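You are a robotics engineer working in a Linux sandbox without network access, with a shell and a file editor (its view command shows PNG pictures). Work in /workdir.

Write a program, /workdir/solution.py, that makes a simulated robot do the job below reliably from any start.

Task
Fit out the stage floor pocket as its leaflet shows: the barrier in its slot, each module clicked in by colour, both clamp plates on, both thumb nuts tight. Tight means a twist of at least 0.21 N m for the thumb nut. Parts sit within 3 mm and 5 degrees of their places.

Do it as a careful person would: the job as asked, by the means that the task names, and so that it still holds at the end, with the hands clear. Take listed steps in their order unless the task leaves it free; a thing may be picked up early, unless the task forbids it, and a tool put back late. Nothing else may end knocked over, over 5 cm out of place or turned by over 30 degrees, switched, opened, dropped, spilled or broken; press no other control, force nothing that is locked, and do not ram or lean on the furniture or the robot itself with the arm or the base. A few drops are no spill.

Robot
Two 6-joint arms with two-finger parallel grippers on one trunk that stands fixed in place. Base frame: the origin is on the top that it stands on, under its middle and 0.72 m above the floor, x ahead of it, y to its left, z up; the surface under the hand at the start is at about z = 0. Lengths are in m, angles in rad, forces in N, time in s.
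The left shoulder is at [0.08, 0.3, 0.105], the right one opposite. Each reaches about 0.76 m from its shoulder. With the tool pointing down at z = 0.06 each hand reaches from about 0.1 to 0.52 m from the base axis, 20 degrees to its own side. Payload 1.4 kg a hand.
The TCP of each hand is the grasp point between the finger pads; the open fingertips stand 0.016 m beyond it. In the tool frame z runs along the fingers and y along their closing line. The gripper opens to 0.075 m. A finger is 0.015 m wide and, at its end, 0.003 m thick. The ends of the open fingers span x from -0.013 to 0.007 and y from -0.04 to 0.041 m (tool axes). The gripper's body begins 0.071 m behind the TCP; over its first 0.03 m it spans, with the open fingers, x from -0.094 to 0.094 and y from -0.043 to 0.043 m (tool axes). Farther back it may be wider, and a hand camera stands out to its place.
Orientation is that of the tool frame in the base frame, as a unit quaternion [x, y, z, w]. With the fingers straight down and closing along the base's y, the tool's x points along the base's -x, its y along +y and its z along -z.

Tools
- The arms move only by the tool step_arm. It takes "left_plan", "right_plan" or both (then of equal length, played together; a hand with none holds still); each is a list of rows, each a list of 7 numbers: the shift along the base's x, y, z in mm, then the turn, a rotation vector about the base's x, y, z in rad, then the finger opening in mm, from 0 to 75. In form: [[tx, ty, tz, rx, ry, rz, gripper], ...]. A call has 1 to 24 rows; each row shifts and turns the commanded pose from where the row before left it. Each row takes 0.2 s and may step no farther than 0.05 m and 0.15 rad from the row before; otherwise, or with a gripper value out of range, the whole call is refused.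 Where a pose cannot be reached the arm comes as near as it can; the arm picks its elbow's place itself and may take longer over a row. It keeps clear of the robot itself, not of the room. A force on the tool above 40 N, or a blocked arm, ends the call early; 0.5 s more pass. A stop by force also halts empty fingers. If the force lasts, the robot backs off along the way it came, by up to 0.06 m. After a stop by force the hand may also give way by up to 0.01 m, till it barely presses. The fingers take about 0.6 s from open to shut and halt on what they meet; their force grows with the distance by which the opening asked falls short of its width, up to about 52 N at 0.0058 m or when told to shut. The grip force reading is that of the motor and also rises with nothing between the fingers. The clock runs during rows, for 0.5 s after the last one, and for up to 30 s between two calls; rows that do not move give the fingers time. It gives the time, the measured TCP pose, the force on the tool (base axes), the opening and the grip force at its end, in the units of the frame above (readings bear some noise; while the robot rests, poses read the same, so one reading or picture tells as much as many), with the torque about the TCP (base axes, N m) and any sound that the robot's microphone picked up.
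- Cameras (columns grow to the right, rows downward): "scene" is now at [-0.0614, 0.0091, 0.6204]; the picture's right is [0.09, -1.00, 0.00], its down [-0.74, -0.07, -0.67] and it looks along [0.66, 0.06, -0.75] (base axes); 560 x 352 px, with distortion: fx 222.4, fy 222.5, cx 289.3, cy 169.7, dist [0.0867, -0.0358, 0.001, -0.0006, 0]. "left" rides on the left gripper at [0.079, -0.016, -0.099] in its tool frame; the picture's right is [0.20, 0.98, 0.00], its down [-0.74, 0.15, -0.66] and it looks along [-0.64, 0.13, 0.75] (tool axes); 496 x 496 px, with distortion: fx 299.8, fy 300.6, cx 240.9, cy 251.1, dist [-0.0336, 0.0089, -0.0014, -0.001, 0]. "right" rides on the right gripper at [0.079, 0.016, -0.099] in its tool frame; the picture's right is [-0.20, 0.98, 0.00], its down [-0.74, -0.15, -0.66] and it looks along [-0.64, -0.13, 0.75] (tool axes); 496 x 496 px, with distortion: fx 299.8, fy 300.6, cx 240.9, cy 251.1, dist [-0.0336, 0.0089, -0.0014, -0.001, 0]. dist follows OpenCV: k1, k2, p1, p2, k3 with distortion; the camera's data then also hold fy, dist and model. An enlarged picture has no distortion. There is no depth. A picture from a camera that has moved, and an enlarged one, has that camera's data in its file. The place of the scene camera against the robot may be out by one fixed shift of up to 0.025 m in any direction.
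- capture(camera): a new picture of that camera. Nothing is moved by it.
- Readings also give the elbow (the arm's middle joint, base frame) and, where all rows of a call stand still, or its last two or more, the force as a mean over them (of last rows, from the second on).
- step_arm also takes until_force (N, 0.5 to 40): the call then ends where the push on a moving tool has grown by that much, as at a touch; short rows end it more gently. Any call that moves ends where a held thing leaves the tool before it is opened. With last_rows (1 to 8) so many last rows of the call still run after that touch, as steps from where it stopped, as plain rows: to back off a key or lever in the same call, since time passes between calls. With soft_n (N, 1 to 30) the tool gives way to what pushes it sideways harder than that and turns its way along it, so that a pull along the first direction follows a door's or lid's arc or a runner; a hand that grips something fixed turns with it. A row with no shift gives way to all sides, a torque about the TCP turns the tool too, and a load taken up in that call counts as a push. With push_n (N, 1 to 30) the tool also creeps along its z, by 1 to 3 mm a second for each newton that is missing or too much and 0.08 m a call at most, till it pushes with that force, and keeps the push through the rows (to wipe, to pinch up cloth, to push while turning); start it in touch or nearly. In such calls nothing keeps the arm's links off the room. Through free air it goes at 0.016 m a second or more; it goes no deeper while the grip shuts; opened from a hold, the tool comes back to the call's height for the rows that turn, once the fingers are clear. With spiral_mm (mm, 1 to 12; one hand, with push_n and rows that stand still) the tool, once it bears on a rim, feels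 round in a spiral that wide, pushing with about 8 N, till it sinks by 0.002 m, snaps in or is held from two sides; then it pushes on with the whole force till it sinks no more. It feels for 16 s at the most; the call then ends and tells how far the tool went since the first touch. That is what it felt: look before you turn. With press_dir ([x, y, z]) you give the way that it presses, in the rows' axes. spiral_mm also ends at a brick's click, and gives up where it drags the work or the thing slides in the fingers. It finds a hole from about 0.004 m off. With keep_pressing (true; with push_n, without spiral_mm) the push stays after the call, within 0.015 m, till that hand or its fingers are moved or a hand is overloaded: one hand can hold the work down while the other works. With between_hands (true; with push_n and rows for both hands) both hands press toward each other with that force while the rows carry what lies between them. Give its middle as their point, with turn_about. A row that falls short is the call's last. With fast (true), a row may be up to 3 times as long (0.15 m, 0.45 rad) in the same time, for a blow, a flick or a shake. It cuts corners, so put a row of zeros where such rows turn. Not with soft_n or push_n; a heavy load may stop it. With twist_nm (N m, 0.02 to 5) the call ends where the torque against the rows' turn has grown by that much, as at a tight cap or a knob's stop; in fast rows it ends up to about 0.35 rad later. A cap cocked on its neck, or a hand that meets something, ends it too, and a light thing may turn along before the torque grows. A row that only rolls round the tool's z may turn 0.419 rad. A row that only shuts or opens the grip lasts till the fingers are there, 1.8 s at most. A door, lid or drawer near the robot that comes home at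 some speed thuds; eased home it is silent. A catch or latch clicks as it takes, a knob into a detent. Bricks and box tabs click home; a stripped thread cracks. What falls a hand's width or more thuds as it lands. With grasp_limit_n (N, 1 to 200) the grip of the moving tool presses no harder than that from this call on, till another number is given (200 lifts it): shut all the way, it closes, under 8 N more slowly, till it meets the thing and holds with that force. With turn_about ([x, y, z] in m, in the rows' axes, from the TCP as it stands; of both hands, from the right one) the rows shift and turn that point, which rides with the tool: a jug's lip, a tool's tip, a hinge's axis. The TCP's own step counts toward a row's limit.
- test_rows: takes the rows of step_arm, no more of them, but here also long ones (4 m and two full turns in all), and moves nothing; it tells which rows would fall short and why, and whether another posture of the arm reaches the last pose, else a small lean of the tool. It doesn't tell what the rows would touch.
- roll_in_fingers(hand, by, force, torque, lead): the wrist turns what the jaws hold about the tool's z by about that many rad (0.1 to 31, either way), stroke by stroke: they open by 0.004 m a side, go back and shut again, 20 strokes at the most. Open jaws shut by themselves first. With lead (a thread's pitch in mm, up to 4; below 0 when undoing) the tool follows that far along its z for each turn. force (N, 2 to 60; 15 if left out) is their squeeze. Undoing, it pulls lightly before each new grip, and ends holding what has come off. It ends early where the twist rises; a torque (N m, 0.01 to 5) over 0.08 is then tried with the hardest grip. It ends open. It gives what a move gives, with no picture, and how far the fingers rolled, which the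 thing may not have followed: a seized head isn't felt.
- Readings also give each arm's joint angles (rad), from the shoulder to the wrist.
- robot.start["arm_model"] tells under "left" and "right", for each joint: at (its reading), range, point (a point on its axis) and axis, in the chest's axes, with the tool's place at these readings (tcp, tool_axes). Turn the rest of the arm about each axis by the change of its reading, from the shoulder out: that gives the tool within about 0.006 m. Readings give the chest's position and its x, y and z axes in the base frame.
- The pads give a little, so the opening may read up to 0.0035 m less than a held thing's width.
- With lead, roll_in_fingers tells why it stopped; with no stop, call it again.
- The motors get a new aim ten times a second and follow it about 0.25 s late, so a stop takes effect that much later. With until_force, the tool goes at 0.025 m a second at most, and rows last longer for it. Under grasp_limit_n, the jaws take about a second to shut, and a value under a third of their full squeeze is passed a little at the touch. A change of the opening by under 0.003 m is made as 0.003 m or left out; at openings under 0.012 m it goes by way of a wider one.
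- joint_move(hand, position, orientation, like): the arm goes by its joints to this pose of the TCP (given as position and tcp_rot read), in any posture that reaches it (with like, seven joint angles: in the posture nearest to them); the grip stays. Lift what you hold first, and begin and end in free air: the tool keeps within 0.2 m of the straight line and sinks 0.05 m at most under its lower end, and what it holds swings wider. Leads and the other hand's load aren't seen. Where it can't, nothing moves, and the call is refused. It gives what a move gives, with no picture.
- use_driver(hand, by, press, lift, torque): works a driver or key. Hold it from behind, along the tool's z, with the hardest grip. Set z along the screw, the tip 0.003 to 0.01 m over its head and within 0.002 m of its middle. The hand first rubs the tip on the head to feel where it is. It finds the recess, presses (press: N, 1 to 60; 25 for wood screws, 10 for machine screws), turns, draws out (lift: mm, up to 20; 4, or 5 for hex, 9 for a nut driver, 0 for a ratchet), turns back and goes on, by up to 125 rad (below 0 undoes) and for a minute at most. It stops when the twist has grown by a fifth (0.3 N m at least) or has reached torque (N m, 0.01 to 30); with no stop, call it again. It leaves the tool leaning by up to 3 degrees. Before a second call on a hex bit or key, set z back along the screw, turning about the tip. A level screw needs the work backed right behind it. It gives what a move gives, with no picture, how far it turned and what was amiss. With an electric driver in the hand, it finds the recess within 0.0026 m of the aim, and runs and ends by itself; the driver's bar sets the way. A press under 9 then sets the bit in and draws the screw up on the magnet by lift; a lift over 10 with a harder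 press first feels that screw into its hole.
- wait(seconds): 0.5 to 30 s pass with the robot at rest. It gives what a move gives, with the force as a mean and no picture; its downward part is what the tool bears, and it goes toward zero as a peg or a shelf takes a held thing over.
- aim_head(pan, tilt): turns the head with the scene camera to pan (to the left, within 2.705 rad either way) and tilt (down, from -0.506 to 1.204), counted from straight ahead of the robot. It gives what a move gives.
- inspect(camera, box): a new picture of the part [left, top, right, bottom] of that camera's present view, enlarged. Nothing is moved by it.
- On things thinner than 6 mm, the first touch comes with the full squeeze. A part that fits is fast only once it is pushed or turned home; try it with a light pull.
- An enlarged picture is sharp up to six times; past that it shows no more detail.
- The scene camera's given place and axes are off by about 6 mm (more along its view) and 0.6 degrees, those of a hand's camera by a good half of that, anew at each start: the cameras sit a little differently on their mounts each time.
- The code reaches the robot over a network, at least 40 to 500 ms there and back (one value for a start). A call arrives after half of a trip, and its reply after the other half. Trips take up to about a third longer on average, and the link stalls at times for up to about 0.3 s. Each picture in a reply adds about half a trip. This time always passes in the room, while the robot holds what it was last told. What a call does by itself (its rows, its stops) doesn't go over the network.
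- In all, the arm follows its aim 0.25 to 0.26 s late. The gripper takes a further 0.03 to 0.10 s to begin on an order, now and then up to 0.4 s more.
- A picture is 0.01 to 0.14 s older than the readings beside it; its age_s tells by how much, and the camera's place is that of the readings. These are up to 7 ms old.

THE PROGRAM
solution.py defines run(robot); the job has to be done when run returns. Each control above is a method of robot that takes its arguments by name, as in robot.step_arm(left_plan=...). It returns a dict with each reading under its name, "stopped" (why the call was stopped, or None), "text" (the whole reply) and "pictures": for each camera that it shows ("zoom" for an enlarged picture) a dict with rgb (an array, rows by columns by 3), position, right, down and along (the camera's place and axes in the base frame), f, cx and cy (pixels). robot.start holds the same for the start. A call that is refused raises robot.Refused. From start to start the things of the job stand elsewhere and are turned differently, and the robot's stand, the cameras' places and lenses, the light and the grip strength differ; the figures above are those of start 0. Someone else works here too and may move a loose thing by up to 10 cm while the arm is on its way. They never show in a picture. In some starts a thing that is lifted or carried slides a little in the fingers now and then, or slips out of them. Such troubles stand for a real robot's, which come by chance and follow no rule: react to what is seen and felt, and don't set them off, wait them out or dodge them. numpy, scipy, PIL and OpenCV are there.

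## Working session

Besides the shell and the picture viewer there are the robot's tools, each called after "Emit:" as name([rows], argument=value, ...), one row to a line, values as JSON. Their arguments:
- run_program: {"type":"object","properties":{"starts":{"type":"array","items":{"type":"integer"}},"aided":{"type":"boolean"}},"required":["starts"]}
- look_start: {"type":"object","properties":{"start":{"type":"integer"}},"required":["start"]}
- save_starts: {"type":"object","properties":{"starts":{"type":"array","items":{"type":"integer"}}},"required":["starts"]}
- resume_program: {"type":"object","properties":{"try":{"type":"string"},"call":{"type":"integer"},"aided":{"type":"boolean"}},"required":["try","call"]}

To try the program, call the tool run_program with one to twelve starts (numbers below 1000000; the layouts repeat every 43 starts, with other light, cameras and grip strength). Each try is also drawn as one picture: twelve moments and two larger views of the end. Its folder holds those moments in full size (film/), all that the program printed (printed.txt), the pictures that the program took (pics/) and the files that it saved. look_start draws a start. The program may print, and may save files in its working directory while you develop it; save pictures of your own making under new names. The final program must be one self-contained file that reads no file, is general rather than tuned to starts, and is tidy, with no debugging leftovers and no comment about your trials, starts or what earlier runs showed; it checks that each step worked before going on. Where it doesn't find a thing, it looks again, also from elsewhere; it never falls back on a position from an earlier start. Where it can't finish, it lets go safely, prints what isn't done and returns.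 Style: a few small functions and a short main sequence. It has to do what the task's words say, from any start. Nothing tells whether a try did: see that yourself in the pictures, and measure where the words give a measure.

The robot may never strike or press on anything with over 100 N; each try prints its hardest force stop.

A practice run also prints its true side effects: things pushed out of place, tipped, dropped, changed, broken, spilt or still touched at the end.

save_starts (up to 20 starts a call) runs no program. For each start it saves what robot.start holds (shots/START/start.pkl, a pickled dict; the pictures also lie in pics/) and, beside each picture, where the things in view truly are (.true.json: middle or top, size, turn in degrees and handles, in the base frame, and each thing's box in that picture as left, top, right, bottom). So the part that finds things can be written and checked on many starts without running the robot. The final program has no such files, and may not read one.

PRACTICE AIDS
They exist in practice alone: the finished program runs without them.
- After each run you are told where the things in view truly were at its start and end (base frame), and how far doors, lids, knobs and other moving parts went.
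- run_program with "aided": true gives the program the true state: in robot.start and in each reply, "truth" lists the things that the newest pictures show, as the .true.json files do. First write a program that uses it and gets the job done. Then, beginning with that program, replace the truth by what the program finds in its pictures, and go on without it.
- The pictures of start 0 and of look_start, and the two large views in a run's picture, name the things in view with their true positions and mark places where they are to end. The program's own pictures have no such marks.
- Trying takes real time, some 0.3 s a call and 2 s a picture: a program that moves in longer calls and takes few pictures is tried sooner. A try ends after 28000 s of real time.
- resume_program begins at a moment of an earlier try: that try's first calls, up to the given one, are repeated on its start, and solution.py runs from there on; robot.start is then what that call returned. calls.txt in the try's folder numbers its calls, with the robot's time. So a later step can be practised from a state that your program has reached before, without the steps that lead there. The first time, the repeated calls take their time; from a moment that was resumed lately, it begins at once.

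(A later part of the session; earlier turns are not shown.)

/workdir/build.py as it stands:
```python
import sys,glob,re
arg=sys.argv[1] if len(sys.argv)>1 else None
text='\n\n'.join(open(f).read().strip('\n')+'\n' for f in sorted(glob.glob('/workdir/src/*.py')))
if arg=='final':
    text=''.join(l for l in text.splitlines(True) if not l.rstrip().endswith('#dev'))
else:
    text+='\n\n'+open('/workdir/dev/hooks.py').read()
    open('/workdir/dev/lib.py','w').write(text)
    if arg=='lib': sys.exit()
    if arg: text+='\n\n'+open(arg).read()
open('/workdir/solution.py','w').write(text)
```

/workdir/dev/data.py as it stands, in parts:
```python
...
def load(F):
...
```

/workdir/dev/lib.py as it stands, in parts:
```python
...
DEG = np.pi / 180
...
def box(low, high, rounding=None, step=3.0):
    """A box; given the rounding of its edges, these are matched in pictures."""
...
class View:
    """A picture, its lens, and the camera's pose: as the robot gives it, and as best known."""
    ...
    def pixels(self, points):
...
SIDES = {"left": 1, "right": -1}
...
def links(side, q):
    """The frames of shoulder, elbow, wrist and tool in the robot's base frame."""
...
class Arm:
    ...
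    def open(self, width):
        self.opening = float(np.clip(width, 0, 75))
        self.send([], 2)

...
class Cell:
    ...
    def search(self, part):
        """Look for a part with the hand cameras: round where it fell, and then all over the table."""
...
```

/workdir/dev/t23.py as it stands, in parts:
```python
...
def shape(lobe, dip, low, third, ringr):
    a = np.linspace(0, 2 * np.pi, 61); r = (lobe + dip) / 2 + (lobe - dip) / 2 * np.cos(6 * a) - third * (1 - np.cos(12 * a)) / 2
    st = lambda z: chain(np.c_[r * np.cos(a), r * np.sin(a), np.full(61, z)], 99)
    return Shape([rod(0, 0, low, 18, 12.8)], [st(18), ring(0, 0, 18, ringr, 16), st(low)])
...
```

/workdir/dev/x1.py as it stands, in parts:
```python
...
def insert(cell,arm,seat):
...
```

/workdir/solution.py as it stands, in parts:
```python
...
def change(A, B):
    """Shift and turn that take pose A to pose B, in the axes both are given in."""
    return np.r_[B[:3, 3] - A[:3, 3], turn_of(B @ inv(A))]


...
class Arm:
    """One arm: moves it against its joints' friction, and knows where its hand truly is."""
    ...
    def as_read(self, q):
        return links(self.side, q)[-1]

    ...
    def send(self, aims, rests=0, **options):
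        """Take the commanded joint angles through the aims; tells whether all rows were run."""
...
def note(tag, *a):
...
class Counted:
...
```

```bash
cd /workdir; cat dev/hooks.py; cat dev/show.sh dev/calls.sh; cat dev/t24.py; ls runs/022_start19 | head -50; dev/show.sh runs/022_start19 "TROUBLE|IMPASSE|DROP|found red barrier|fallen|search|plan red" 220 | head -40
```

```text
import os, pickle, time, traceback
np.set_printoptions(precision=2, suppress=True, linewidth=170)
LOG = []
TXT = []
STATE = {'t': 0.0, 'n': 0, 'pic': 0}
def fmt(a):
    if isinstance(a, np.ndarray) and a.shape == (4, 4): return str(np.r_[a[:3, 3], turn_of(a) / DEG].round(1))
    if isinstance(a, float): return f'{a:.2f}'
    return str(a)
def note(tag, *a):
    if tag == 'call':
        arm, start, aim, n, options = a
        r = arm.reply
        LOG.append(('call', arm.name, start.copy(), np.array(aim), arm.q.copy(), n, options, r['text'], r.get('truth')))
        odd = [l for l in r['text'].split('\n') if not l.startswith(('time', 'left_', 'right_', 'chest', 'head', 'left joints', 'right joints', 'heard: snap', 'truth', 'stops so far'))]
        if odd or r['stopped']: note('reply', arm.name, r['stopped'], odd)
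    elif tag == 'view':
        arm, reply = a
        LOG.append(('view', arm.name, STATE['pic'], dict(q=arm.q.copy(), lead=arm.lead.copy(), gap=arm.gap, tool=arm.tool(), mount=arm.mount, base=arm.base, grasp=arm.grasp), reply.get('truth')))
    elif tag == 'data':
        LOG.append(('data', STATE['pic']) + a)
    else:
        TXT.append(f"{STATE['n']:d} p{STATE['pic']:d} {STATE['t']:.0f}s {tag} " + ' '.join(fmt(x) for x in a))
        with open('notes.txt', 'a') as f: f.write(TXT[-1] + '\n')
class Counted:
    def __init__(self, robot): self.r = robot; self.start = robot.start; self.Refused = robot.Refused
    def __getattr__(self, name):
        def call(**kw):
            r = getattr(self.r, name)(**kw)
            STATE['n'] += 1; STATE['pic'] += name in ('capture', 'inspect'); STATE['t'] = r.get('time', STATE['t']); STATE['truth'] = r.get('truth') or STATE.get('truth')
            return r
        return call
def logged(f):
    def run(robot):
        try: f(Counted(robot))
        except SystemExit: pass
        except Exception: print(traceback.format_exc()[-900:])
        finally:
            pickle.dump(LOG, open('log.pkl', 'wb')); import resource; print('cpu', round(time.process_time()), 'MB', resource.getrusage(0).ru_maxrss // 1000)
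    return run
def load_pic(folder, n):
    import glob, json
    f = sorted((g for g in glob.glob(f'{folder}/pics/*.png') if '/000_' not in g), key=lambda g: int(g.split('/')[-1].split('_')[0]))[n - 1]
    p = json.load(open(f[:-3] + 'json')); p['rgb'] = cv2.imread(f)[:, :, ::-1].copy()
    return p
def draw(view, shape, at, others=(), col=(0, 255, 0), im=None, k=2):
    if im is None: im = cv2.resize(view.rgb.clip(0, 255).astype(np.uint8), None, fx=k, fy=k, interpolation=cv2.INTER_CUBIC)
    for p in shown_edges(view, shape, at, others)[1]:
        cv2.circle(im, tuple(np.round(((p + .5) * k - .5) * 16).astype(int)), 14, col, -1, cv2.LINE_AA, 4)
    return im
if 'run' in globals(): run = logged(run)
D57 = np.array([1, 1, 1, 57.3, 57.3, 57.3])
def checkpoint(cell, name, **extra):
    small = lambda v: dict(v.__dict__, rgb=v.rgb.astype(np.uint8))
    S = dict(base=cell.base, leaflet=cell.leaflet and cell.leaflet.at, head_doubt=cell.head_doubt, table=np.packbits(cell.table),
             parts=[(p.at, p.seat, p.under and p.under.at, p.tip) for p in cell.parts], fell=[p.fell for p in cell.parts], whole=small(cell.whole), extra=extra,
             arms=[dict({k: v for k, v in a.__dict__.items() if k not in ('robot', 'reply')}, held=a.held and cell.parts.index(a.held)) for a in cell.arms])
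    if STATE.get('ov') is not cell.overview:
        STATE['ov'] = cell.overview; STATE['ovf'] = f'ov_{name}.pkl'; pickle.dump(small(cell.overview), open(STATE['ovf'], 'wb'))
    S['overview'] = os.path.abspath(STATE['ovf'])
    pickle.dump(S, open(f'cp_{name}.pkl', 'wb')); note('CHECKPOINT', name)
def restore(robot, path):
    S = pickle.load(open(path, 'rb')); keep = Cell.locate_pocket, Arm.__init__
    Cell.locate_pocket = lambda s: inv(S['base']); Arm.__init__ = lambda s, r, n, b: setattr(s, 'robot', r)
    cell = Cell(robot); Cell.locate_pocket, Arm.__init__ = keep
    cell.leaflet = Thing(LEAFLET, S['leaflet']); cell.head_doubt = S['head_doubt']
    for p, (at, seat, under, tip) in zip(cell.parts, S['parts']): p.at, p.seat, p.under, p.tip = at, seat, None if under is None else Thing(p.stand, under), tip
    for p, fell in zip(cell.parts, S.get('fell', [])): p.fell = fell
    cell.extra = S.get('extra')
    def big(d):
        v = View.__new__(View); v.__dict__.update(d); v.rgb = v.rgb.astype(np.float32); return v
    cell.overview, cell.whole = big(pickle.load(open(S['overview'], 'rb'))), big(S['whole'])
    h, w = cell.overview.rgb.shape[:2]; cell.table = np.unpackbits(S['table'])[:h * w].reshape(h, w) > 0
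    for a, d in zip(cell.arms, S['arms']):
        a.shunned = []; a.__dict__.update(d); a.held = None if d['held'] is None else cell.parts[d['held']]
    return cell
def true_of(cell, part):
    """nearest true thing: middle in the pocket frame, yaw, tilt"""
    T = STATE.get('truth') or []
    P = [t for t in T if t['name'] == 'floor pocket']
    if P: STATE['P'] = pose((P[0]['centre'][0] * 1000, P[0]['centre'][1] * 1000, 0), P[0]['yaw'] * DEG * Z)
    W = inv(STATE['P']) if 'P' in STATE else cell.base
    word = type(part).__name__.lower()
    C = [(carry(W, np.array(t['centre']) * 1000), t) for t in T if word in t['name'] and (word != 'module' or part.colour in t['name'])]
    if not C: return None
    c, t = min(C, key=lambda e: norm(e[0] - part.middle()))
    return np.r_[c, (t['yaw'] + turn_of(W)[2] / DEG + 45) % 90 - 45, t['tilt']].round(1)
#!/bin/bash
# show.sh folder pattern [width]
grep -E "$2" /workdir/runs/$1/notes.txt | sed 's/np.int64//g; s/np.float64//g; s/np.float32//g; s/\[ */[/g; s/  */ /g; s/ \]/]/g' | cut -c1-${3:-160}
#!/bin/bash
# calls.sh folder first last [exclude-regex] [width]
awk -v a=$2 -v b=$3 '$1+0>=a && $1+0<=b' /workdir/runs/$1/notes.txt | grep -Ev " route |${4:-zzzz}" | sed 's/\[ */[/g; s/  */ /g; s/ \]/]/g' | sed -E 's/([0-9]\.[0-9]{2})[0-9]+/\1/g' | cut -c1-${5:-150}
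# planner on fallen parts: flat barrier, upside-down nut/module, flat plate
import sys;sys.path[:0]=['/workdir/dev','/workdir']
from t17 import *
rng=np.random.default_rng(1)
for F in FOLDERS:
    if len(sys.argv)>1 and F.split('start')[-1] not in sys.argv[1:]: continue
    c=fake_cell(F)
    for k,way,place in ((0,(90,0,180,0),(0,0,FLOOR)),(0,(90,0,180,0),(0,0,FLOOR)),(9,(180,0,60,0),(0,46,67)),(9,(90,0,360,0),(0,-46,67)),(1,(180,0,90,0),(-42,-46,FLOOR)),(11,(0,0,180,0),(0,46,60))):
        p=c.parts[k]; keep=p.at
        spots,room=c.free_spots(p,12); spots=spots[room>(85 if k in(0,11) else 60)]
        if not len(spots): print('no spot'); continue
        at=list(lying_poses(p.shape,[way])); p.at=pose(spots[rng.integers(len(spots))])@at[rng.integers(len(at))]; p.fell=p.middle()
        S=[pose(place,2*np.pi*j/p.turns*Z) for j in range(p.turns)]; out=[fmt(p.at)]; t0=time.time()
        try:
            for _ in range(5):
                m=plan_move(c,p,S); out.append(TXT[-1].split(str(p))[1]); p.at=m.place; p.fell=None
                for a in c.arms: a.held=None
                if m.place[2,3]>STUD_TOP: m.arm.held=p
                elif over_pocket(m.place): break
        except Trouble as e: out.append('FAIL')
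        for a in c.arms: a.held=None
        print(F[-7:],p,round(time.time()-t0),' | '.join(out)); p.at=keep
calls.txt
cp_0.pkl
cp_1.pkl
cp_10.pkl
cp_11.pkl
cp_12.pkl
cp_2.pkl
cp_3.pkl
cp_4.pkl
cp_5.pkl
cp_6.pkl
cp_7.pkl
cp_8.pkl
cp_9.pkl
cp_onstud.pkl
film
film.png
log.pkl
notes.txt
ov_0.pkl
ov_1.pkl
ov_10.pkl
ov_3.pkl
ov_7.pkl
pics
printed.txt
solution.pygrep: /workdir/runs/runs/022_start19/notes.txt: No such file or directory
```

```bash
cd /workdir; for s in 19 16 52 14; do echo == $s; dev/show.sh 022_start$s "TROUBLE|IMPASSE|DROP|found red barrier|fallen |search|plan red bar|plan dark|CHECKPOINT lost" 200 | awk '!/no grip/ || !seen++' | head -32; done
```

```text
== 19
18 p10 19s found red barrier 0.72102284 [28.7 -140.7 6. 0. 0. 14.5]
43 p16 80s plan red barrier 6 1:1 [0. 0. 24. 0. 0. 0.]
57 p19 95s TROUBLE the red barrier has slipped out of the fingers
69 p27 106s found red barrier 0.6839877 [-15.1 -72.8 2. 89.7 8.1 8.1]
71 p27 106s TROUBLE no grip gets the red barrier to its seat
99 p43 120s IMPASSE the red barrier could not be fitted
147 p52 194s DROP white module [-263.3 -116.1 60.5 90.4 11.7 14.]
147 p52 194s TROUBLE the white module has slipped out of the fingers
178 p62 227s TROUBLE the white module is not where it was seen
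612 p135 827s DROP blue module [-255.7 -15.6 39. 0.5 0.9 119.2]
612 p135 827s TROUBLE the blue module has slipped out of the fingers
793 p169 1046s plan dark plate 2 1:9 [0. 46. 60. 0. 0. 180.]
808 p172 1063s DROP dark plate [290.2 72.4 50.4 0.2 -3.7 -179.6]
808 p172 1063s TROUBLE the dark plate has slipped out of the fingers
825 p180 1078s plan dark plate 84 1:14 [0. 46. 60. 0. 0. 0.]
830 p181 1094s plan dark plate 2 1:4 [0. 46. 60. 0. 0. 0.]
855 p189 1142s plan dark plate 2 0:3 [0. -46. 60. 0. 0. 180.]
== 16
21 p13 18s found red barrier 0.73496145 [40.3 -155.8 6. 0. -0. 12.2]
59 p22 105s search yellow module 0.00 None
66 p23 122s search yellow module 0.00 None
72 p24 136s search yellow module 0.9770699 [-298.9 -232.2 18.4 51.8 91.8 91.3]
72 p24 136s plan red barrier 4 0:4 [0. 0. 24. 0. 0. 0.]
86 p27 154s DROP red barrier [44.9 -151.4 46.7 -1.7 -0.8 11.8]
86 p27 154s TROUBLE the red barrier has slipped out of the fingers
104 p38 168s found red barrier 1.3318787 [39.2 -124.7 2. 0.1 -127.2 -127.2]
104 p38 168s TROUBLE no grip gets the red barrier to its seat
128 p60 182s IMPASSE the red barrier could not be fitted
711 p163 1022s plan dark plate 2 0:6 [0. 46. 60. 0. 0. 180.]
726 p166 1040s DROP dark plate [-289.6 72.9 45.3 -2.3 -0.2 -0.2]
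726 p166 1040s TROUBLE the dark plate has slipped out of the fingers
741 p177 1053s plan dark plate 2 0:3 [0. 46. 60. 0. 0. 180.]
801 p185 1103s plan dark plate 416 1:130 0:17 [260. -140. 0. 0. 0. 120.]
817 p189 1136s TROUBLE there is no room for the dark plate on the table
827 p189 1157s plan dark plate 8 0:12 [0. -46. 60. 0. 0. 0.]
869 p201 1198s plan dark plate 28 0:17 [0. -46. 60. 0. 0. 180.]
888 p205 1227s DROP dark plate [1.8 -53.2 116.3 -0.3 -1.8 179.6]
888 p205 1227s TROUBLE the dark plate has slipped out of the fingers
906 p216 1241s CHECKPOINT lost906
906 p216 1241s fallen seated 0.5213416 277 0.13948935 [2.4 -44.8 59.3 -1.2 0.8 1.]
906 p216 1241s fallen dark plate [6.1 -70.4 71.5 38.9 5.8 1.7] [6.49 -72.58 74.2] true [3. -66. 66. -0. 57.]
906 p216 1241s plan dark plate 30 0:17 [0. -46. 60. 0. 0. 0.]
932 p217 1279s plan dark plate 47 0:5 [0. -46. 60. 0. 0. 180.]
941 p219 1295s plan dark plate 32 0:15 [0. -46. 60. 0. 0. 180.]
946 p220 1310s plan dark plate 32 0:7 [0. -46. 60. 0. 0. 0.]
949 p221 1326s plan dark plate 30 0:19 [0. -46. 60. 0. 0. 0.]
954 p222 1341s TROUBLE the dark plate does not stay where it is seen
992 p233 1370s plan dark plate 655 0:131 0:17 [-300. -180. 0. -0. -0. -150.]
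999 p234 1386s TROUBLE the dark plate is not where it was seen
1017 p245 1407s CHECKPOINT lost1017
== 52
18 p10 19s found red barrier 0.6394371 [-0.8 -145.1 6. 0. -0. 169.4]
47 p16 87s plan red barrier 4 1:1 [0. 0. 24. 0. 0. 180.]
68 p23 115s DROP red barrier [9.1 3.2 59.3 10.6 -0.8 -179.7]
68 p23 115s TROUBLE the red barrier has slipped out of the fingers
83 p31 131s CHECKPOINT lost83
83 p31 131s fallen seated 0.40290943 150 0.2605331 [-1.5 0.3 17.7 0.1 0.8 3.3]
83 p31 131s fallen red barrier [6.5 -37.2 46. -1.9 125.4 128.5] [6.3 -16.23 46.53] true [7.1 -15.6 46. 1. 90.]
83 p31 131s plan red barrier 4 0:82 1:7 [-95. -38.7 115. 0. 0. 114.8]
102 p35 169s plan red barrier 2 1:7 [0. 0. 24. 0. 0. 0.]
721 p133 950s TROUBLE something is in the way of the yellow module
755 p135 986s TROUBLE something is in the way of the yellow module
942 p160 1179s DROP green module [142. -180.6 50.6 82.3 29.7 47.]
942 p160 1179s TROUBLE the green module has slipped out of the fingers
1049 p182 1302s plan dark plate 439 1:103 1:19 [160. -200. 0. 0. 0. 30.]
1067 p186 1334s TROUBLE there is no room for the dark plate on the table
1077 p186 1355s plan dark plate 4 1:6 [0. 46. 60. 0. 0. 180.]
1081 p187 1360s TROUBLE the dark plate is not where it was seen
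1095 p195 1373s plan dark plate 6 1:19 [0. 46. 60. 0. 0. 0.]
1110 p198 1399s DROP dark plate [190.6 -189.9 37.8 -0.9 0.3 18.3]
1110 p198 1399s TROUBLE the dark plate has slipped out of the fingers
1122 p206 1409s CHECKPOINT lost1122
1122 p206 1409s fallen seated 0.3613336 167 0.16563022 [1. 42.5 46. -0.8 5.4 -2.3]
1122 p206 1409s fallen dark plate [32.4 22.5 63.5 40. -2.3 -0.6] [32.23 20.26 66.21] true [35.4 21.2 63. 0. 44.]
1133 p206 1409s plan dark plate 988 1:16 [0. 46. 60. 0. 0. 180.]
1141 p207 1429s TROUBLE no grip gets the dark plate to its seat
1165 p215 1449s IMPASSE the dark plate could not be fitted
1218 p231 1477s IMPASSE the dark plate could not be fitted
1390 p247 1517s IMPASSE the purple nut could not be fitted
== 14
18 p10 19s found red barrier 0.5413047 [2. -125.8 6. 0. 0. 5.5]
43 p16 83s plan red barrier 4 1:1 [0. 0. 24. 0. 0. 0.]
182 p47 269s DROP white module [-240.4 -20.3 42.3 -0.3 1.1 8.5]
182 p47 269s TROUBLE the white module has slipped out of the fingers
197 p55 285s CHECKPOINT lost197
197 p55 285s fallen seated 0.5036631 93 -0.4384283 [-41.3 45. 28.1 -1.3 1.4 1.3]
197 p55 285s fallen white module [0.7 -41.2 81.9 123.4 -41.5 18.8] [0.38 -59.08 67.41] true [-17. 143. 17. -29. 90.]
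220 p57 318s TROUBLE the white module is not where it was seen
244 p73 354s CHECKPOINT lost244
244 p73 354s fallen seated 0.5007611 94 -0.43702447 [-41.2 45. 28.2 -1.2 1.3 1.4]
244 p73 354s fallen white module [-12.1 -57.9 53.9 7. 39.4 5.2] [2.6 -59.74 71.53] true [-17. 143. 17. -29. 90.]
279 p74 392s TROUBLE no grip gets the white module to its seat
360 p82 407s IMPASSE the white module could not be fitted
651 p98 472s IMPASSE the white module could not be fitted
969 p148 952s plan dark plate 8 1:19 [0. 46. 60. 0. 0. 180.]
989 p153 977s DROP dark plate [-3.6 46.2 84.5 1.2 -0.7 -179.9]
989 p153 977s TROUBLE the dark plate has slipped out of the fingers
1004 p161 993s CHECKPOINT lost1004
1004 p161 993s fallen seated 0.49254078 145 0.16836233 [-3.6 40.5 41.9 1.2 1.7 2.2]
1004 p161 993s fallen dark plate [-3.6 50.2 82. 2.1 -7.9 4.7] [-4.03 50.01 85.5] true [-3. 47. 88. -0. 12.]
1004 p161 993s plan dark plate 4 0:19 [0. 46. 60. 0. 0. 0.]
1008 p162 1011s plan dark plate 4 0:19 [0. 46. 60. 0. 0. 0.]
1030 p170 1051s plan dark plate 6 0:18 [0. -46. 60. 0. 0. 0.]
1077 p183 1122s DROP purple nut [262.3 9.1 42.3 0.4 -1.1 46.5]
1077 p183 1122s TROUBLE the purple nut has slipped out of the fingers
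1310 p217 1588s DROP purple nut [-460.7 -63.1 39.9 0.3 -0.8 22.5]
1310 p217 1588s TROUBLE the purple nut has slipped out of the fingers
```

```bash
cd /workdir; cat dev/pm.py; python3 - <<'E'
import cv2,glob,numpy as np,pickle
ims=[]
for s,n in ((19,'1'),(16,'1'),(52,'10')):
    print(s,[g.split('/')[-1] for g in glob.glob(f'runs/022_start{s}/ov_*')])
E
```

```text
"""pm.py FOLDER n n n ... -> /tmp/m.png montage of program pictures"""
import sys, glob, cv2, numpy as np
folder = '/workdir/runs/' + sys.argv[1]
files = sorted((g for g in glob.glob(f'{folder}/pics/*.png') if '/000_' not in g), key=lambda g: int(g.split('/')[-1].split('_')[0]))
ims = []
for n in sys.argv[2:]:
    im = cv2.imread(files[int(n) - 1]); k = 420 / im.shape[0]; im = cv2.resize(im, None, fx=k, fy=k)[:, :420]
    im = np.pad(im, ((0, 0), (0, 420 - im.shape[1]), (0, 0)))
    cv2.putText(im, n, (5, 20), 0, .7, (0, 255, 255), 2); ims.append(im)
while len(ims) % 3 and len(ims) > 3: ims.append(ims[0] * 0)
cv2.imwrite('/tmp/m.png', np.vstack([np.hstack(ims[k:k + 3]) for k in range(0, len(ims), 3)]))
19 ['ov_10.pkl', 'ov_3.pkl', 'ov_7.pkl', 'ov_0.pkl', 'ov_1.pkl']
16 ['ov_10.pkl', 'ov_lost1017.pkl', 'ov_lost906.pkl', 'ov_0.pkl', 'ov_1.pkl']
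52 ['ov_10.pkl', 'ov_12.pkl', 'ov_8.pkl', 'ov_9.pkl', 'ov_lost1122.pkl', 'ov_lost83.pkl', 'ov_0.pkl', 'ov_11.pkl']
```

```bash
cd /workdir; python3 build.py lib >/dev/null; cat > dev/ovc.py <<'E'
"""ovc.py run_start:name ... -> /tmp/m.png : crops of overviews round the pocket"""
import sys;sys.path[:0]=['/workdir/dev']
from lib import *
ims=[]
for a in sys.argv[1:]:
    f,n=a.split(':'); d=pickle.load(open(f'/workdir/runs/{f}/ov_{n}.pkl','rb')); v=View.__new__(View); v.__dict__.update(d)
    p=v.pixels(box((-200,-260,0),(200,180,60)).corners); lo=np.maximum(p.min(0),0).astype(int); hi=p.max(0).astype(int)
    im=v.rgb[lo[1]:hi[1],lo[0]:hi[0],::-1]; k=600/im.shape[1]; im=cv2.resize(im,None,fx=k,fy=k,interpolation=cv2.INTER_CUBIC)[:440]
    im=np.pad(im,((0,440-im.shape[0]),(0,0),(0,0))); cv2.putText(im,a,(5,20),0,.6,(0,255,255),2); ims.append(im)
if len(ims)%2: ims.append(ims[0]*0)
cv2.imwrite('/tmp/m.png',np.vstack([np.hstack(ims[k:k+2]) for k in range(0,len(ims),2)]))
E
python3 dev/ovc.py 022_start19:1 022_start16:1 022_start16:lost906 022_start52:lost1122 022_start14:3 022_start52:lost83 2>&1 | tail -3; ls runs/022_start14/ov_*
```

```text
runs/022_start14/ov_0.pkl
runs/022_start14/ov_3.pkl
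runs/022_start14/ov_4.pkl
runs/022_start14/ov_lost1004.pkl
runs/022_start14/ov_lost197.pkl
runs/022_start14/ov_lost244.pkl
runs/022_start14/ov_onstud.pkl
```

View /tmp/m.png

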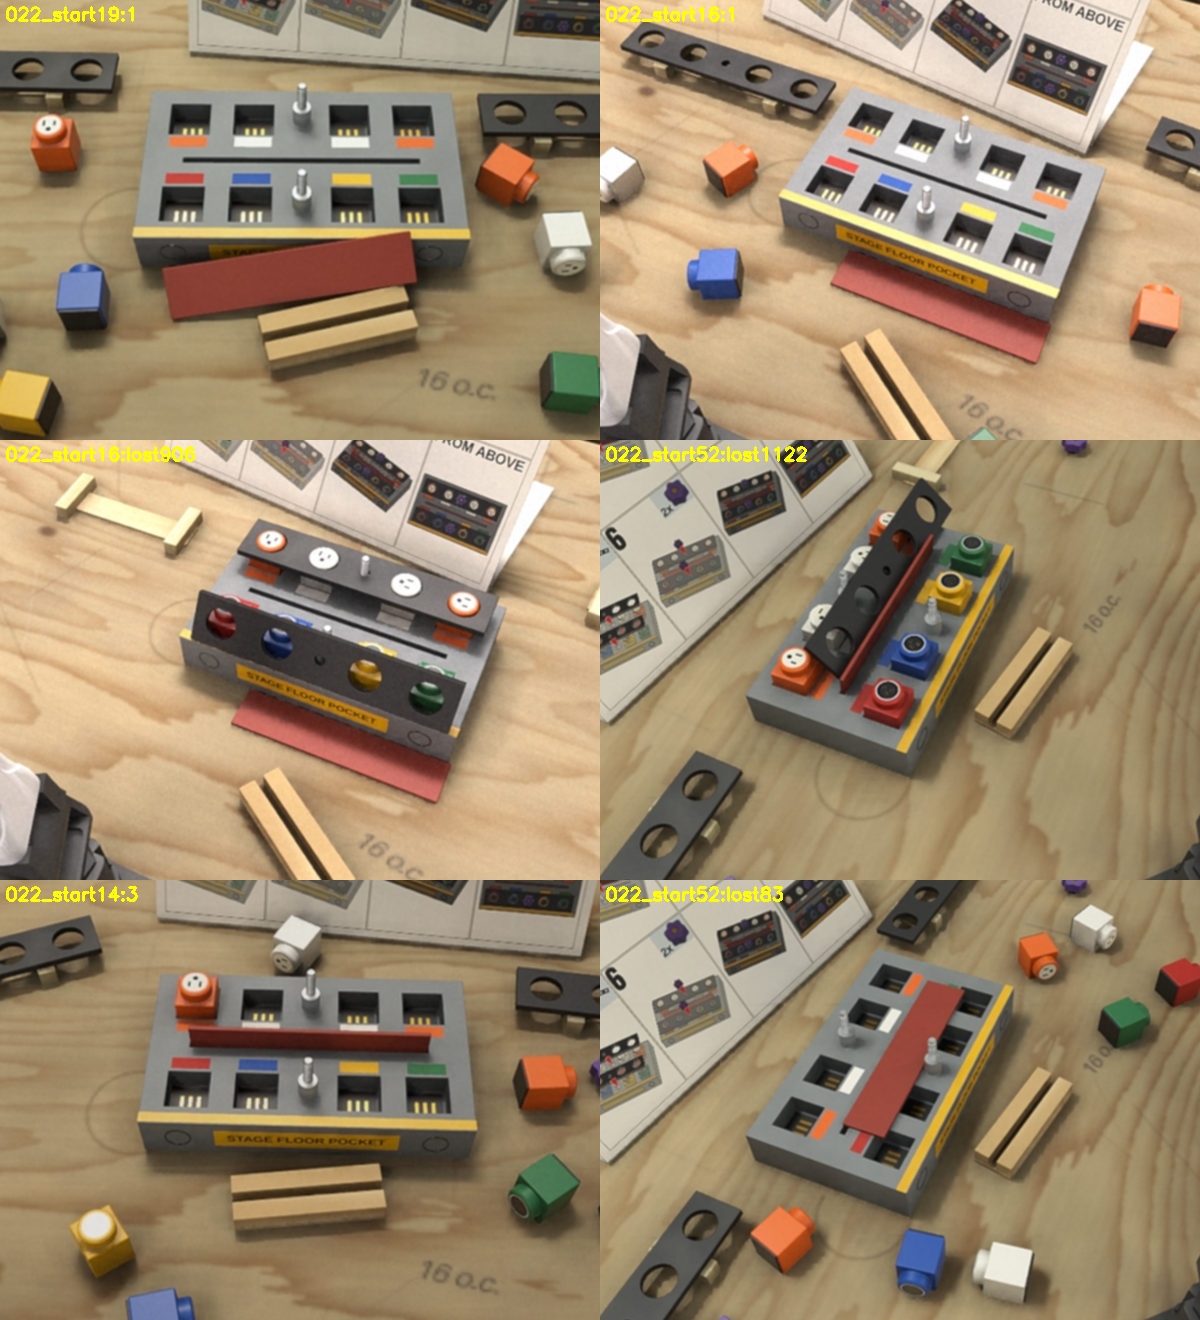

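```bash
cd /workdir; cat dev/slips.py | head -30; for f in runs/019_* runs/02[0-2]_*; do awk -v f=$(basename $f) '/ DROP /{d=$1} /TROUBLE.*slipped/{ if ($1!=d) print f, $1, $3, $6,$7, "closed at", c } / closed /{c=$3}' $f/notes.txt; done; echo; for f in runs/019_* runs/02[0-2]_*; do echo -n "$(basename $f):$(grep -c ' closed ' $f/notes.txt) "; done
```

```text
import sys,glob,re
n=0
for f in sorted(glob.glob('/workdir/runs/0[12]*/notes.txt')):
    if int(f.split('/')[-2][:3])<int(sys.argv[1]): continue
    L=open(f).read().split('\n'); last=None; picks=0; out=[]
    for i,l in enumerate(L):
        if ' closed ' in l: last=i; picks+=1
        if 'slipped out' in l and not any('DROP' in x for x in L[i-3:i]):
            t=lambda x:int(x.split()[2][:-1]); phase=[x.split()[3] for x in L[last+1:i]]
            out.append(f"{' '.join(l.split()[5:7])} +{t(l)-t(L[last])}s {','.join(p for p in phase if p not in('pocket',))}")
    print(f.split('/')[-2],picks,out)
019_start1 378 455s orange module closed at 444s
019_start1 690 912s dark plate closed at 892s
020_start0 596 743s green module closed at 737s
020_start2 1765 2265s yellow module closed at 2263s
021_start10 377 570s white module closed at 558s
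021_start8 449 692s red module closed at 690s
021_start8 487 746s red module closed at 740s
021_start8 899 1324s dark plate closed at 1317s
022_start17 96 182s orange module closed at 179s
022_start19 57 95s red barrier closed at 89s
022_start46 1377 2208s purple nut closed at 2193s

019_start1:23 019_start12:27 019_start3:23 019_start9:8 020_start0:25 020_start2:45 020_start4:28 020_start5:36 021_start10:25 021_start11:24 021_start13:24 021_start6:27 021_start7:24 021_start8:30 022_start14:23 022_start15:24 022_start16:29 022_start17:34 022_start18:24 022_start19:28 022_start43:22 022_start44:28 022_start46:28 022_start52:28 
```

```bash
cd /workdir; cat dev/t34.py; grep -h -E " stroke " runs/02[0-2]_*/notes.txt | awk '{print $5,$7,$8}' | sort | uniq -c; dev/show.sh 022_start46 " stroke | turn |screwed|TROUBLE|follow" 170 | sed -n 1,200p | tail -42
```

```text
"""believed lead vs. the lead that the force reading implies"""
import sys,pickle,re; sys.path.insert(0,'/workdir/dev')
from lib import *
L=pickle.load(open(f'/workdir/runs/{sys.argv[1]}/log.pkl','rb'))
for i in range(int(sys.argv[2]),int(sys.argv[3])):
    e=L[i]
    if e[0]=='view': continue
    side=SIDES[e[1]]; g=lambda k:np.array(eval(re.search(e[1]+'_'+k+r': (.*)',e[7])[1]))
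    q=e[4]; J=np.array([change(links(side,q)[-1],links(side,q+1e-5*k)[-1]) for k in np.eye(6)])/1e-5
    tau=-J@np.r_[g('contact_force'),g('moment')*1000]
    print(i,e[5],(q/DEG).round(0),'believed',((e[3]-q)/DEG).round(1),'implied',(tau/STIFFNESS/DEG).round(1))
if len(sys.argv)>4: print(L[int(sys.argv[4])][7][:1500])
      1 left 17 -0.85
      2 left 17 -0.91
      2 left 17 -0.96
      1 left 17 -0.99
      1 left 17 -1.00
      7 left 25 -0.99
     14 left 25 -1.00
      1 right 17 -0.85
      1 right 17 -0.96
      2 right 25 -0.99
      2 right 25 -1.00
      1 right 9 -0.96
988 p255 1634s stroke left 15.70 17 -0.96
999 p256 1650s turn 0 116.65 False 26.20 [-3.9 -2.9 2.3 -0.2] [-22.5 6.9 2.8] 0.21 [1. 7. 9.]
1006 p256 1665s turn 1 118.70 False 27.70 [-3. -1.3 0.8 2.] [-20.7 6.8 1.8] 0.11 [1. 8. 7.]
1013 p256 1681s turn 2 118.27 False 28.10 [-2.6 -2.5 -0.2 1.6] [-20.5 7.4 0.8] 0.14 [-1. 4. 4.]
1019 p256 1694s turn 3 116.63 False 28.90 [-3. -0.8 1.7 0.9] [-18.6 6.8 1.6] 0.14 [1. 7. 7.]
1028 p256 1712s turn 4 117.93 False 28.50 [-2.8 -1.3 0.1 -0.1] [-18.9 7.4 1.4] 0.09 [2. 8. 4.]
1035 p256 1727s turn 5 117.41 False 27.00 [-2.2 -1.8 1.7 0.3] [-20.5 7. 2.9] 0.14 [1. 7. 6.]
1044 p256 1745s turn 6 116.53 False 25.50 [-2.2 -2.3 8.7 -0.2] [-19.9 5.9 8.1] 0.16 [-1. 4. 11.]
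1051 p256 1760s turn 7 118.34 False 28.90 [-3. -0.7 -0.4 1.6] [-18.3 7.7 0.4] 0.10 [3. 9. 7.]
1059 p256 1776s turn 8 118.76 False 28.90 [-2.9 -1.3 -3.3 0.7] [-17.7 7.8 -1.9] 0.16 [3. 11. 5.]
1068 p256 1794s turn 9 117.11 False 28.50 [-2.8 -1.2 1.3 -0.1] [-18.2 7. 1.5] 0.15 [2. 9. 7.]
1077 p256 1811s turn 10 117.48 False 27.40 [-2.1 -2.2 -2.4 -0.3] [-20.8 7.8 -1.3] 0.10 [1. 7. 5.]
1084 p256 1827s turn 11 118.47 False 26.60 [-1.4 -2.1 0.4 1.7] [-20.7 6.7 1.5] 0.12 [1. 8. 6.]
1090 p256 1841s turn 12 116.80 False 26.20 [-1.8 -3.1 -1.7 0.3] [-21.2 6.5 -0.9] 0.11 [1. 8. 8.]
1096 p256 1855s turn 13 117.17 False 26.20 [-2.2 -1.9 -0.1 0.6] [-20.4 6.7 1.2] 0.08 [0. 7. 7.]
1105 p256 1873s turn 14 117.09 False 26.20 [-2.3 -2.8 -1.8 -0.1] [-20.7 6.9 0.] 0.12 [1. 8. 6.]
1111 p256 1887s turn 15 116.25 False 28.50 [-3. -1.9 -2. 0.2] [-18.2 6.9 -1.] 0.13 [2. 8. 7.]
1117 p256 1901s turn 16 118.02 False 28.90 [-2.7 0.1 0.6 1.5] [-16.7 6.7 0.3] 0.13 [3. 9. 8.]
1123 p256 1914s turn 17 82.42 False 0.00 [-1.3 -2.3 -1.4 0.8] [-23.4 -12.6 0.6] -0.01 [0. 1. 1.]
1129 p256 1925s stroke right 17.21 17 -0.85
1145 p257 1954s TROUBLE the purple nut is not in its seat
1152 p258 1968s follow 0.59902936 0.8287998 [-7.7 13.9 0.1 0.1 0. 5.4]
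1161 p266 1970s follow 0.8227324 0.82542086 [-0.7 1.5 -0. 0. 0. 0.1]
1241 p277 2021s TROUBLE the purple nut has slipped out of the fingers
1248 p278 2034s follow 0.43459517 0.48911387 [-72. 78.4 -0. -0. -0. -22.7]
1271 p289 2065s TROUBLE the pocket is not where it was seen
1281 p290 2081s follow 0.6068954 0.8442701 [2.6 23.9 -0. 0.1 0. -4.1]
1303 p301 2110s TROUBLE the pocket is not where it was seen
1316 p302 2126s follow 0.43175474 0.44680914 [-78.2 -8.9 -0. -0.1 -0. -7.6]
1325 p310 2129s follow 0.42929876 0.4662959 [-2.3 30.7 -0. 0. 0. 15.4]
1351 p320 2167s TROUBLE the fingers missed the purple nut
1377 p323 2208s TROUBLE the purple nut has slipped out of the fingers
1381 p324 2217s follow 0.4023259 0.46154362 [-3.3 32.2 -0. 0. 0. 14.6]
1404 p333 2250s TROUBLE no grip gets the purple nut to its seat
1405 p333 2250s TROUBLE no grip gets the purple nut to its seat
1406 p334 2250s follow 0.3996107 0.47025192 [-3.3 32.3 -0. -0. 0. 14.6]
1416 p341 2255s TROUBLE no grip gets the purple nut to its seat
1418 p341 2255s TROUBLE no grip gets the purple nut to its seat
1420 p341 2255s TROUBLE no grip gets the purple nut to its seat
1421 p342 2255s follow 0.4014867 0.4665494 [-3.3 32.5 -0. -0. 0. 14.6]
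1431 p349 2267s TROUBLE no grip gets the purple nut to its seat
1433 p349 2267s TROUBLE no grip gets the purple nut to its seat
```

```bash
cd /workdir; cat dev/lg.py; python3 - <<'E'
import sys,pickle,re; sys.path.insert(0,'/workdir/dev')
from lib import *
L=pickle.load(open('/workdir/runs/022_start46/log.pkl','rb'))
idx=[i for i,e in enumerate(L) if e[0]=='call' and 'twist_nm' in e[6]]
print(idx)
for i in range(idx[1]-4,idx[2]+2):
    e=L[i]
    if e[0]=='view': continue
    side=SIDES[e[1]]; g=lambda k:np.array(eval(re.search(e[1]+'_'+k+r': (.*)',e[7])[1]))
    T=links(side,e[3])[-1]; M=links(side,e[4])[-1]
    print(i,e[5],e[6],'aim q',(e[3]/DEG).round(0),'q',(e[4]/DEG).round(0),'aim',T[:3,3].round(),'got',M[:3,3].round(),g('contact_force'))
print(L[idx[1]][7][:1200])
E
```

```text
"""lg.py FOLDER first last : log entries with force, pose and true pocket/nut"""
import sys,pickle,re; sys.path.insert(0,'/workdir/dev')
from lib import *
L=pickle.load(open(f'/workdir/runs/{sys.argv[1]}/log.pkl','rb'))
for i in range(int(sys.argv[2]),int(sys.argv[3])):
    e=L[i]; T=e[-1] or []
    tr=' '.join(f"{t['name'][:9]}{np.round(np.array(t['centre'])*1000).astype(int)}{t['yaw']:.0f}" for t in T if re.search(sys.argv[4] if len(sys.argv)>4 else 'floor pocket$|nut',t['name']))
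    if e[0]=='view': print(i,'view',e[2],tr); continue
    g=lambda k:re.search(e[1]+'_'+k+r': (.*)',e[7])[1]
    print(i,e[5],g('position'),g('contact_force'),g('finger_gap'),(e[4]/DEG).round(0),((e[3]-e[4])/DEG).round(1),re.sub(' +',' ',tr))
[566, 612, 619, 626, 632, 641, 648, 657, 664, 672, 681, 690, 697, 703, 709, 718, 724, 730, 736]
608 8 {} aim q [ 41.  50.  39.  81. 102.  65.] q [ 41.  48.  41.  78. 104.  65.] aim [432. -22.  93.] got [433. -26.  99.] [-5.5  5.2 -3.1]
609 2 {} aim q [ 40.  50.  39.  81. 102.  65.] q [ 41.  49.  40.  80. 103.  65.] aim [432. -21.  93.] got [433. -22.  99.] [-7.6  6.2 -3.2]
610 3 {} aim q [ 41.  49.  40.  80. 103.  65.] q [ 41.  49.  39.  80. 103.  65.] aim [433. -22.  99.] got [433. -21. 100.] [-5.5  5.6 -4. ]
611 2 {} aim q [ 41.  49.  40.  80. 103.  65.] q [ 41.  49.  39.  81. 104.  65.] aim [433. -22.  99.] got [431. -18. 100.] [-2.9  1.4 -0.4]
612 19 {'twist_nm': 0.45} aim q [ 39.  47.  45.  75.  75. -55.] q [ 38.  45.  46.  75.  80. -53.] aim [437. -15.  92.] got [446.   6. 101.] [ 6.8 -1.8  9. ]
613 3 {} aim q [ 38.  45.  46.  75.  80. -53.] q [ 38.  44.  48.  74.  80. -54.] aim [446.   6. 101.] got [447.   8. 101.] [ 7.3 -3.5  6.4]
614 2 {} aim q [ 38.  45.  46.  75.  80. -53.] q [ 38.  44.  48.  74.  80. -54.] aim [446.   6. 101.] got [446.   9.  99.] [ 3.9 -2.7  2.3]
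615 18 {} aim q [ 41.  50.  39.  81. 104.  66.] q [ 41.  49.  40.  79. 103.  64.] aim [432. -22.  93.] got [436. -24. 100.] [-5.8  5.9 -3.2]
616 2 {} aim q [ 41.  50.  39.  81. 104.  66.] q [ 41.  49.  40.  80. 104.  67.] aim [432. -22.  93.] got [433. -22.  98.] [-5.6  6.3 -2.4]
617 3 {} aim q [ 41.  49.  40.  80. 104.  67.] q [ 41.  49.  40.  81. 104.  67.] aim [433. -22.  98.] got [432. -21.  98.] [-7.   6.3 -2.7]
618 2 {} aim q [ 41.  49.  40.  80. 104.  67.] q [ 41.  49.  39.  81. 104.  67.] aim [433. -22.  98.] got [432. -19.  99.] [ 3.8 -3.4  4.1]
619 19 {'twist_nm': 0.45} aim q [ 39.  46.  45.  74.  75. -55.] q [ 38.  44.  49.  72.  81. -53.] aim [439. -16. 103.] got [446.   4. 100.] [ 7.9 -1.7  7.2]
620 3 {} aim q [ 38.  44.  49.  72.  81. -53.] q [ 38.  42.  53.  69.  81. -53.] aim [446.   4. 100.] got [447.   6. 100.] [ 6.6 -3.3  5.5]
time: 1650.4
left_position: [0.4465, 0.0062, 0.1008]
left_tcp_rot: [0.713, 0.686, -0.07, 0.128]
left_contact_force: [6.8, -1.8, 9.0]
left_moment: [0.07, 0.27, 0.21]
left_finger_gap: 0.0262
left_finger_force: 57.1
left_joint angles: [0.661, 0.789, 0.0, 0.812, 1.306, 1.396, -0.927]
left_elbow: [0.2242, 0.173, 0.291]
right_position: [-0.0432, -0.5588, 0.1533]
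right_tcp_rot: [0.835, 0.55, -0.011, 0.016]
right_contact_force: [0.6, 0.0, 0.0]
right_moment: [0.07, 0.02, -0.02]
right_finger_gap: 0.0574
right_finger_force: 0.1
right_joint angles: [-1.96, 0.166, 0.0, 1.529, 1.412, 1.559, 0.017]
right_elbow: [0.036, -0.3591, 0.365]
left joints allow a turn about the tool's z of: [1.047, -3.142]
chest position: [0.0002, -0.0001, 0.105]
chest axes: [[1.0, 0.0, 0.0001], [0.0, 1.0, 0.0], [-0.0001, 0.0, 1.0]]
head pan, tilt: [0.003, 0.986]
```

```bash
cd /workdir; cat > dev/t35.py <<'E'
import sys,pickle,re; sys.path.insert(0,'/workdir/dev')
from lib import *
L=pickle.load(open(f'/workdir/runs/{sys.argv[1]}/log.pkl','rb'))
for i in range(int(sys.argv[2]),int(sys.argv[3])):
    e=L[i]
    if e[0]=='view': print(i,'view'); continue
    side=SIDES[e[1]]; g=lambda k:np.array(eval(re.search(e[1]+'_'+k+r': (.*)',e[7])[1]))
    T=links(side,e[3])[-1]; M=links(side,e[4])[-1]
    odd=[l for l in e[7].split('\n') if not l.startswith(('time','left_','right_','chest','head','left joints','right joints','truth','stops so'))]
    print(i,e[5],'tw'*('twist_nm' in e[6]),'aim q',(e[3]/DEG).round(0).astype(int),'q',(e[4]/DEG).round(0).astype(int),'aim',T[:3,3].round().astype(int),'got',M[:3,3].round().astype(int),g('contact_force').round(),g('finger_gap'),odd)
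E
python3 dev/t35.py 022_start46 552 572; python3 dev/lg.py 022_start46 552 572 'floor pocket$' | grep view
```

```text
552 8  aim q [ 39  30  73  57  82 -18] q [ 39  30  71  54  81 -19] aim [405  14  99] got [417  -1 108] [ 7. -5.  2.] 0.03 []
553 4  aim q [ 39  30  75  52  83 -19] q [ 39  30  72  52  81 -19] aim [417   5  91] got [419  -1 103] [ 5. -3.  6.] 0.03 []
554 view
555 2  aim q [ 39  33  71  55  83 -20] q [ 39  30  72  53  81 -19] aim [419   6  88] got [418  -1 102] [-6.  4. -2.] 0.03 []
556 3  aim q [ 39  30  72  53  81 -19] q [ 39  30  72  53  81 -19] aim [418  -1 102] got [418  -2 104] [ 1. -0. -1.] 0.03 []
557 2  aim q [ 39  30  72  53  81 -19] q [ 39  30  72  53  81 -19] aim [418  -1 102] got [418  -2 104] [ 2. -0.  0.] 0.0479 []
558 7  aim q [ 39  33  59  65  81 -19] q [ 39  31  59  64  81 -19] aim [418  -1 144] got [418  -2 155] [-6.  4. -4.] 0.0479 []
559 17  aim q [ 41  43  47  76 101  41] q [ 41  41  47  77 100  41] aim [418  -9 116] got [413  -7 128] [1. 0. 2.] 0.0479 []
560 view
561 5  aim q [ 41  39  57  68 101  40] q [ 41  41  56  69 100  40] aim [417 -11 103] got [415  -9  90] [ 7. -6.  2.] 0.0479 []
562 3  aim q [ 41  39  55  68 101  39] q [ 41  41  55  68 100  40] aim [423 -15 114] got [419 -12  97] [-0. -1. -1.] 0.0479 []
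563 2  aim q [ 41  39  57  70 101  41] q [ 41  40  55  69 100  41] aim [410  -6 102] got [417 -12 100] [ 6. -4.  2.] 0.0479 []
564 3  aim q [ 41  40  55  69 100  41] q [ 41  40  56  68 100  41] aim [417 -12 100] got [417 -11  99] [-2.  3. -3.] 0.0479 []
565 2  aim q [ 41  40  55  69 100  41] q [ 41  40  56  69 100  41] aim [417 -12 100] got [417 -10 100] [ 4. -2. -0.] 0.0296 []
566 17 tw aim q [ 39  48  44  84  72 -81] q [ 39  48  41  83  73 -74] aim [421  -4  84] got [429  -8  97] [-23.  17.   1.] 0.0296 []
567 3  aim q [ 39  48  41  83  73 -74] q [ 39  50  38  82  73 -71] aim [429  -8  97] got [438 -15  99] [-24.  19.  -4.] 0.0296 []
568 2  aim q [ 39  48  41  83  73 -74] q [ 39  50  36  82  73 -73] aim [429  -8  97] got [445 -21 108] [-13.   8.  -8.] 0.0483 []
569 16  aim q [ 41  41  55  70 101  41] q [41 39 55 68 99 39] aim [416 -11  95] got [419 -13 113] [-5.  5. -2.] 0.0479 []
570 3  aim q [ 41  41  57  70 101  41] q [41 40 55 69 99 42] aim [410  -5  85] got [416 -13 100] [ 0. -0.  2.] 0.0479 []
571 2  aim q [ 41  41  57  70 101  40] q [ 41  40  56  69 100  41] aim [414   0  85] got [417 -10  99] [ 1. -2.  3.] 0.0479 []
554 view 238 floor poc[380   0  43]-90
560 view 239 floor poc[380   0  43]-90
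```

```bash
cd /workdir; cat build.py; cp solution.py dev/solution_022.py; cat > dev/x5.py <<'E'
def run(robot):
    robot = Counted(robot)
    arm = Arm(robot, 'left', np.eye(4))
    def to(q, tag, **kw):
        q = np.array(q) * DEG
        arm.send([q], 3, **kw)
        odd = [l for l in arm.reply['text'].split('\n') if not l.startswith(('time', 'left_', 'right_', 'chest', 'head', 'left joints', 'right joints', 'truth', 'stops so'))]
        note('probe', tag, (q / DEG).round().astype(int), ((arm.q - q) / DEG).round(1), change(arm.as_read(q), arm.as_read(arm.q))[:3].round(), arm.force.round(), odd)
    to([0, 25, 70, 75, 90, 0], 'up')
    to([-50, 25, 70, 75, 90, 0], 'aside')
    for kw in {}, dict(twist_nm=0.45):
        to([-50, 40, 55, 69, 100, 41], 'begin')
        to([-50, 48, 44, 84, 72, -81], 'end', **kw)
        to([-50, 48, 44, 84, 72, -81], 'again')
    for q5, q6 in (90, 0), (72, 0), (72, -81), (90, -81):
        for q3, q4 in (60, 70), (44, 78), (44, 84), (38, 84), (55, 84):
            to([-50, 92 - q3 - (q3 > 50) * 3, q3, q4, q5, q6], 'grid')
E
python3 build.py dev/x5.py
```

```text
import sys,glob,re
arg=sys.argv[1] if len(sys.argv)>1 else None
text='\n\n'.join(open(f).read().strip('\n')+'\n' for f in sorted(glob.glob('/workdir/src/*.py')))
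if arg=='final':
    text=''.join(l for l in text.splitlines(True) if not l.rstrip().endswith('#dev'))
else:
    text+='\n\n'+open('/workdir/dev/hooks.py').read()
    open('/workdir/dev/lib.py','w').write(text)
    if arg=='lib': sys.exit()
    if arg: text+='\n\n'+open(arg).read()
open('/workdir/solution.py','w').write(text)
```

Emit:
run_program(starts=[3])

```text
start 3: the program ran to its end; ended at 67 s after 28 calls; force stops 0; side effects: none; picture: runs/023_start3/film.png
truly, at the start (base frame, m): red barrier middle [0.209, -0.01, 0.027], turned -78.0 degrees; clamp plate middle [0.468, 0.277, 0.02], turned -89.0 degrees; clamp plate middle [0.433, -0.325, 0.02], turned -89.0 degrees; red audio module middle [0.303, -0.297, 0.017], turned 69.0 degrees; blue audio module middle [0.21, 0.161, 0.017], turned 37.0 degrees; yellow audio module middle [0.23, 0.31, 0.023], turned -61.0 degrees; green audio module middle [0.196, -0.198, 0.017], turned -58.0 degrees; orange power module middle [0.26, 0.229, 0.017], turned 5.0 degrees; white power module middle [0.367, -0.286, 0.023], turned -78.0 degrees; white power module middle [0.328, 0.259, 0.017], turned -103.0 degrees; orange power module middle [0.366, -0.187, 0.017], turned -118.0 degrees; thumb nut middle [0.25, 0.374, 0.009], turned 119.0 degrees; thumb nut middle [0.191, -0.353, 0.009], turned 124.0 degrees; batten rest middle [0.433, -0.325, 0.008], turned -89.0 degrees; batten rest middle [0.468, 0.277, 0.008], turned -89.0 degrees; floor pocket middle [0.38, 0.0, 0.043], turned -90.0 degrees
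truly, at the end (base frame, m): red barrier middle [0.209, -0.01, 0.027], turned -78.0 degrees; clamp plate middle [0.468, 0.277, 0.02], turned -89.0 degrees; clamp plate middle [0.433, -0.325, 0.02], turned -89.0 degrees; red audio module middle [0.303, -0.297, 0.017], turned 69.0 degrees; blue audio module middle [0.21, 0.161, 0.017], turned 37.0 degrees; yellow audio module middle [0.23, 0.31, 0.023], turned -61.0 degrees; green audio module middle [0.196, -0.198, 0.017], turned -58.0 degrees; orange power module middle [0.26, 0.229, 0.017], turned 5.0 degrees; white power module middle [0.367, -0.286, 0.023], turned -78.0 degrees; white power module middle [0.328, 0.259, 0.017], turned -103.0 degrees; orange power module middle [0.366, -0.187, 0.017], turned -118.0 degrees; thumb nut middle [0.25, 0.374, 0.009], turned 119.0 degrees; thumb nut middle [0.191, -0.353, 0.009], turned 124.0 degrees; batten rest middle [0.433, -0.325, 0.008], turned -89.0 degrees; floor pocket middle [0.38, 0.0, 0.043], turned -90.0 degrees; floor pocket leaflet middle [0.644, -0.039, 0.133], turned -100.0 degrees
```

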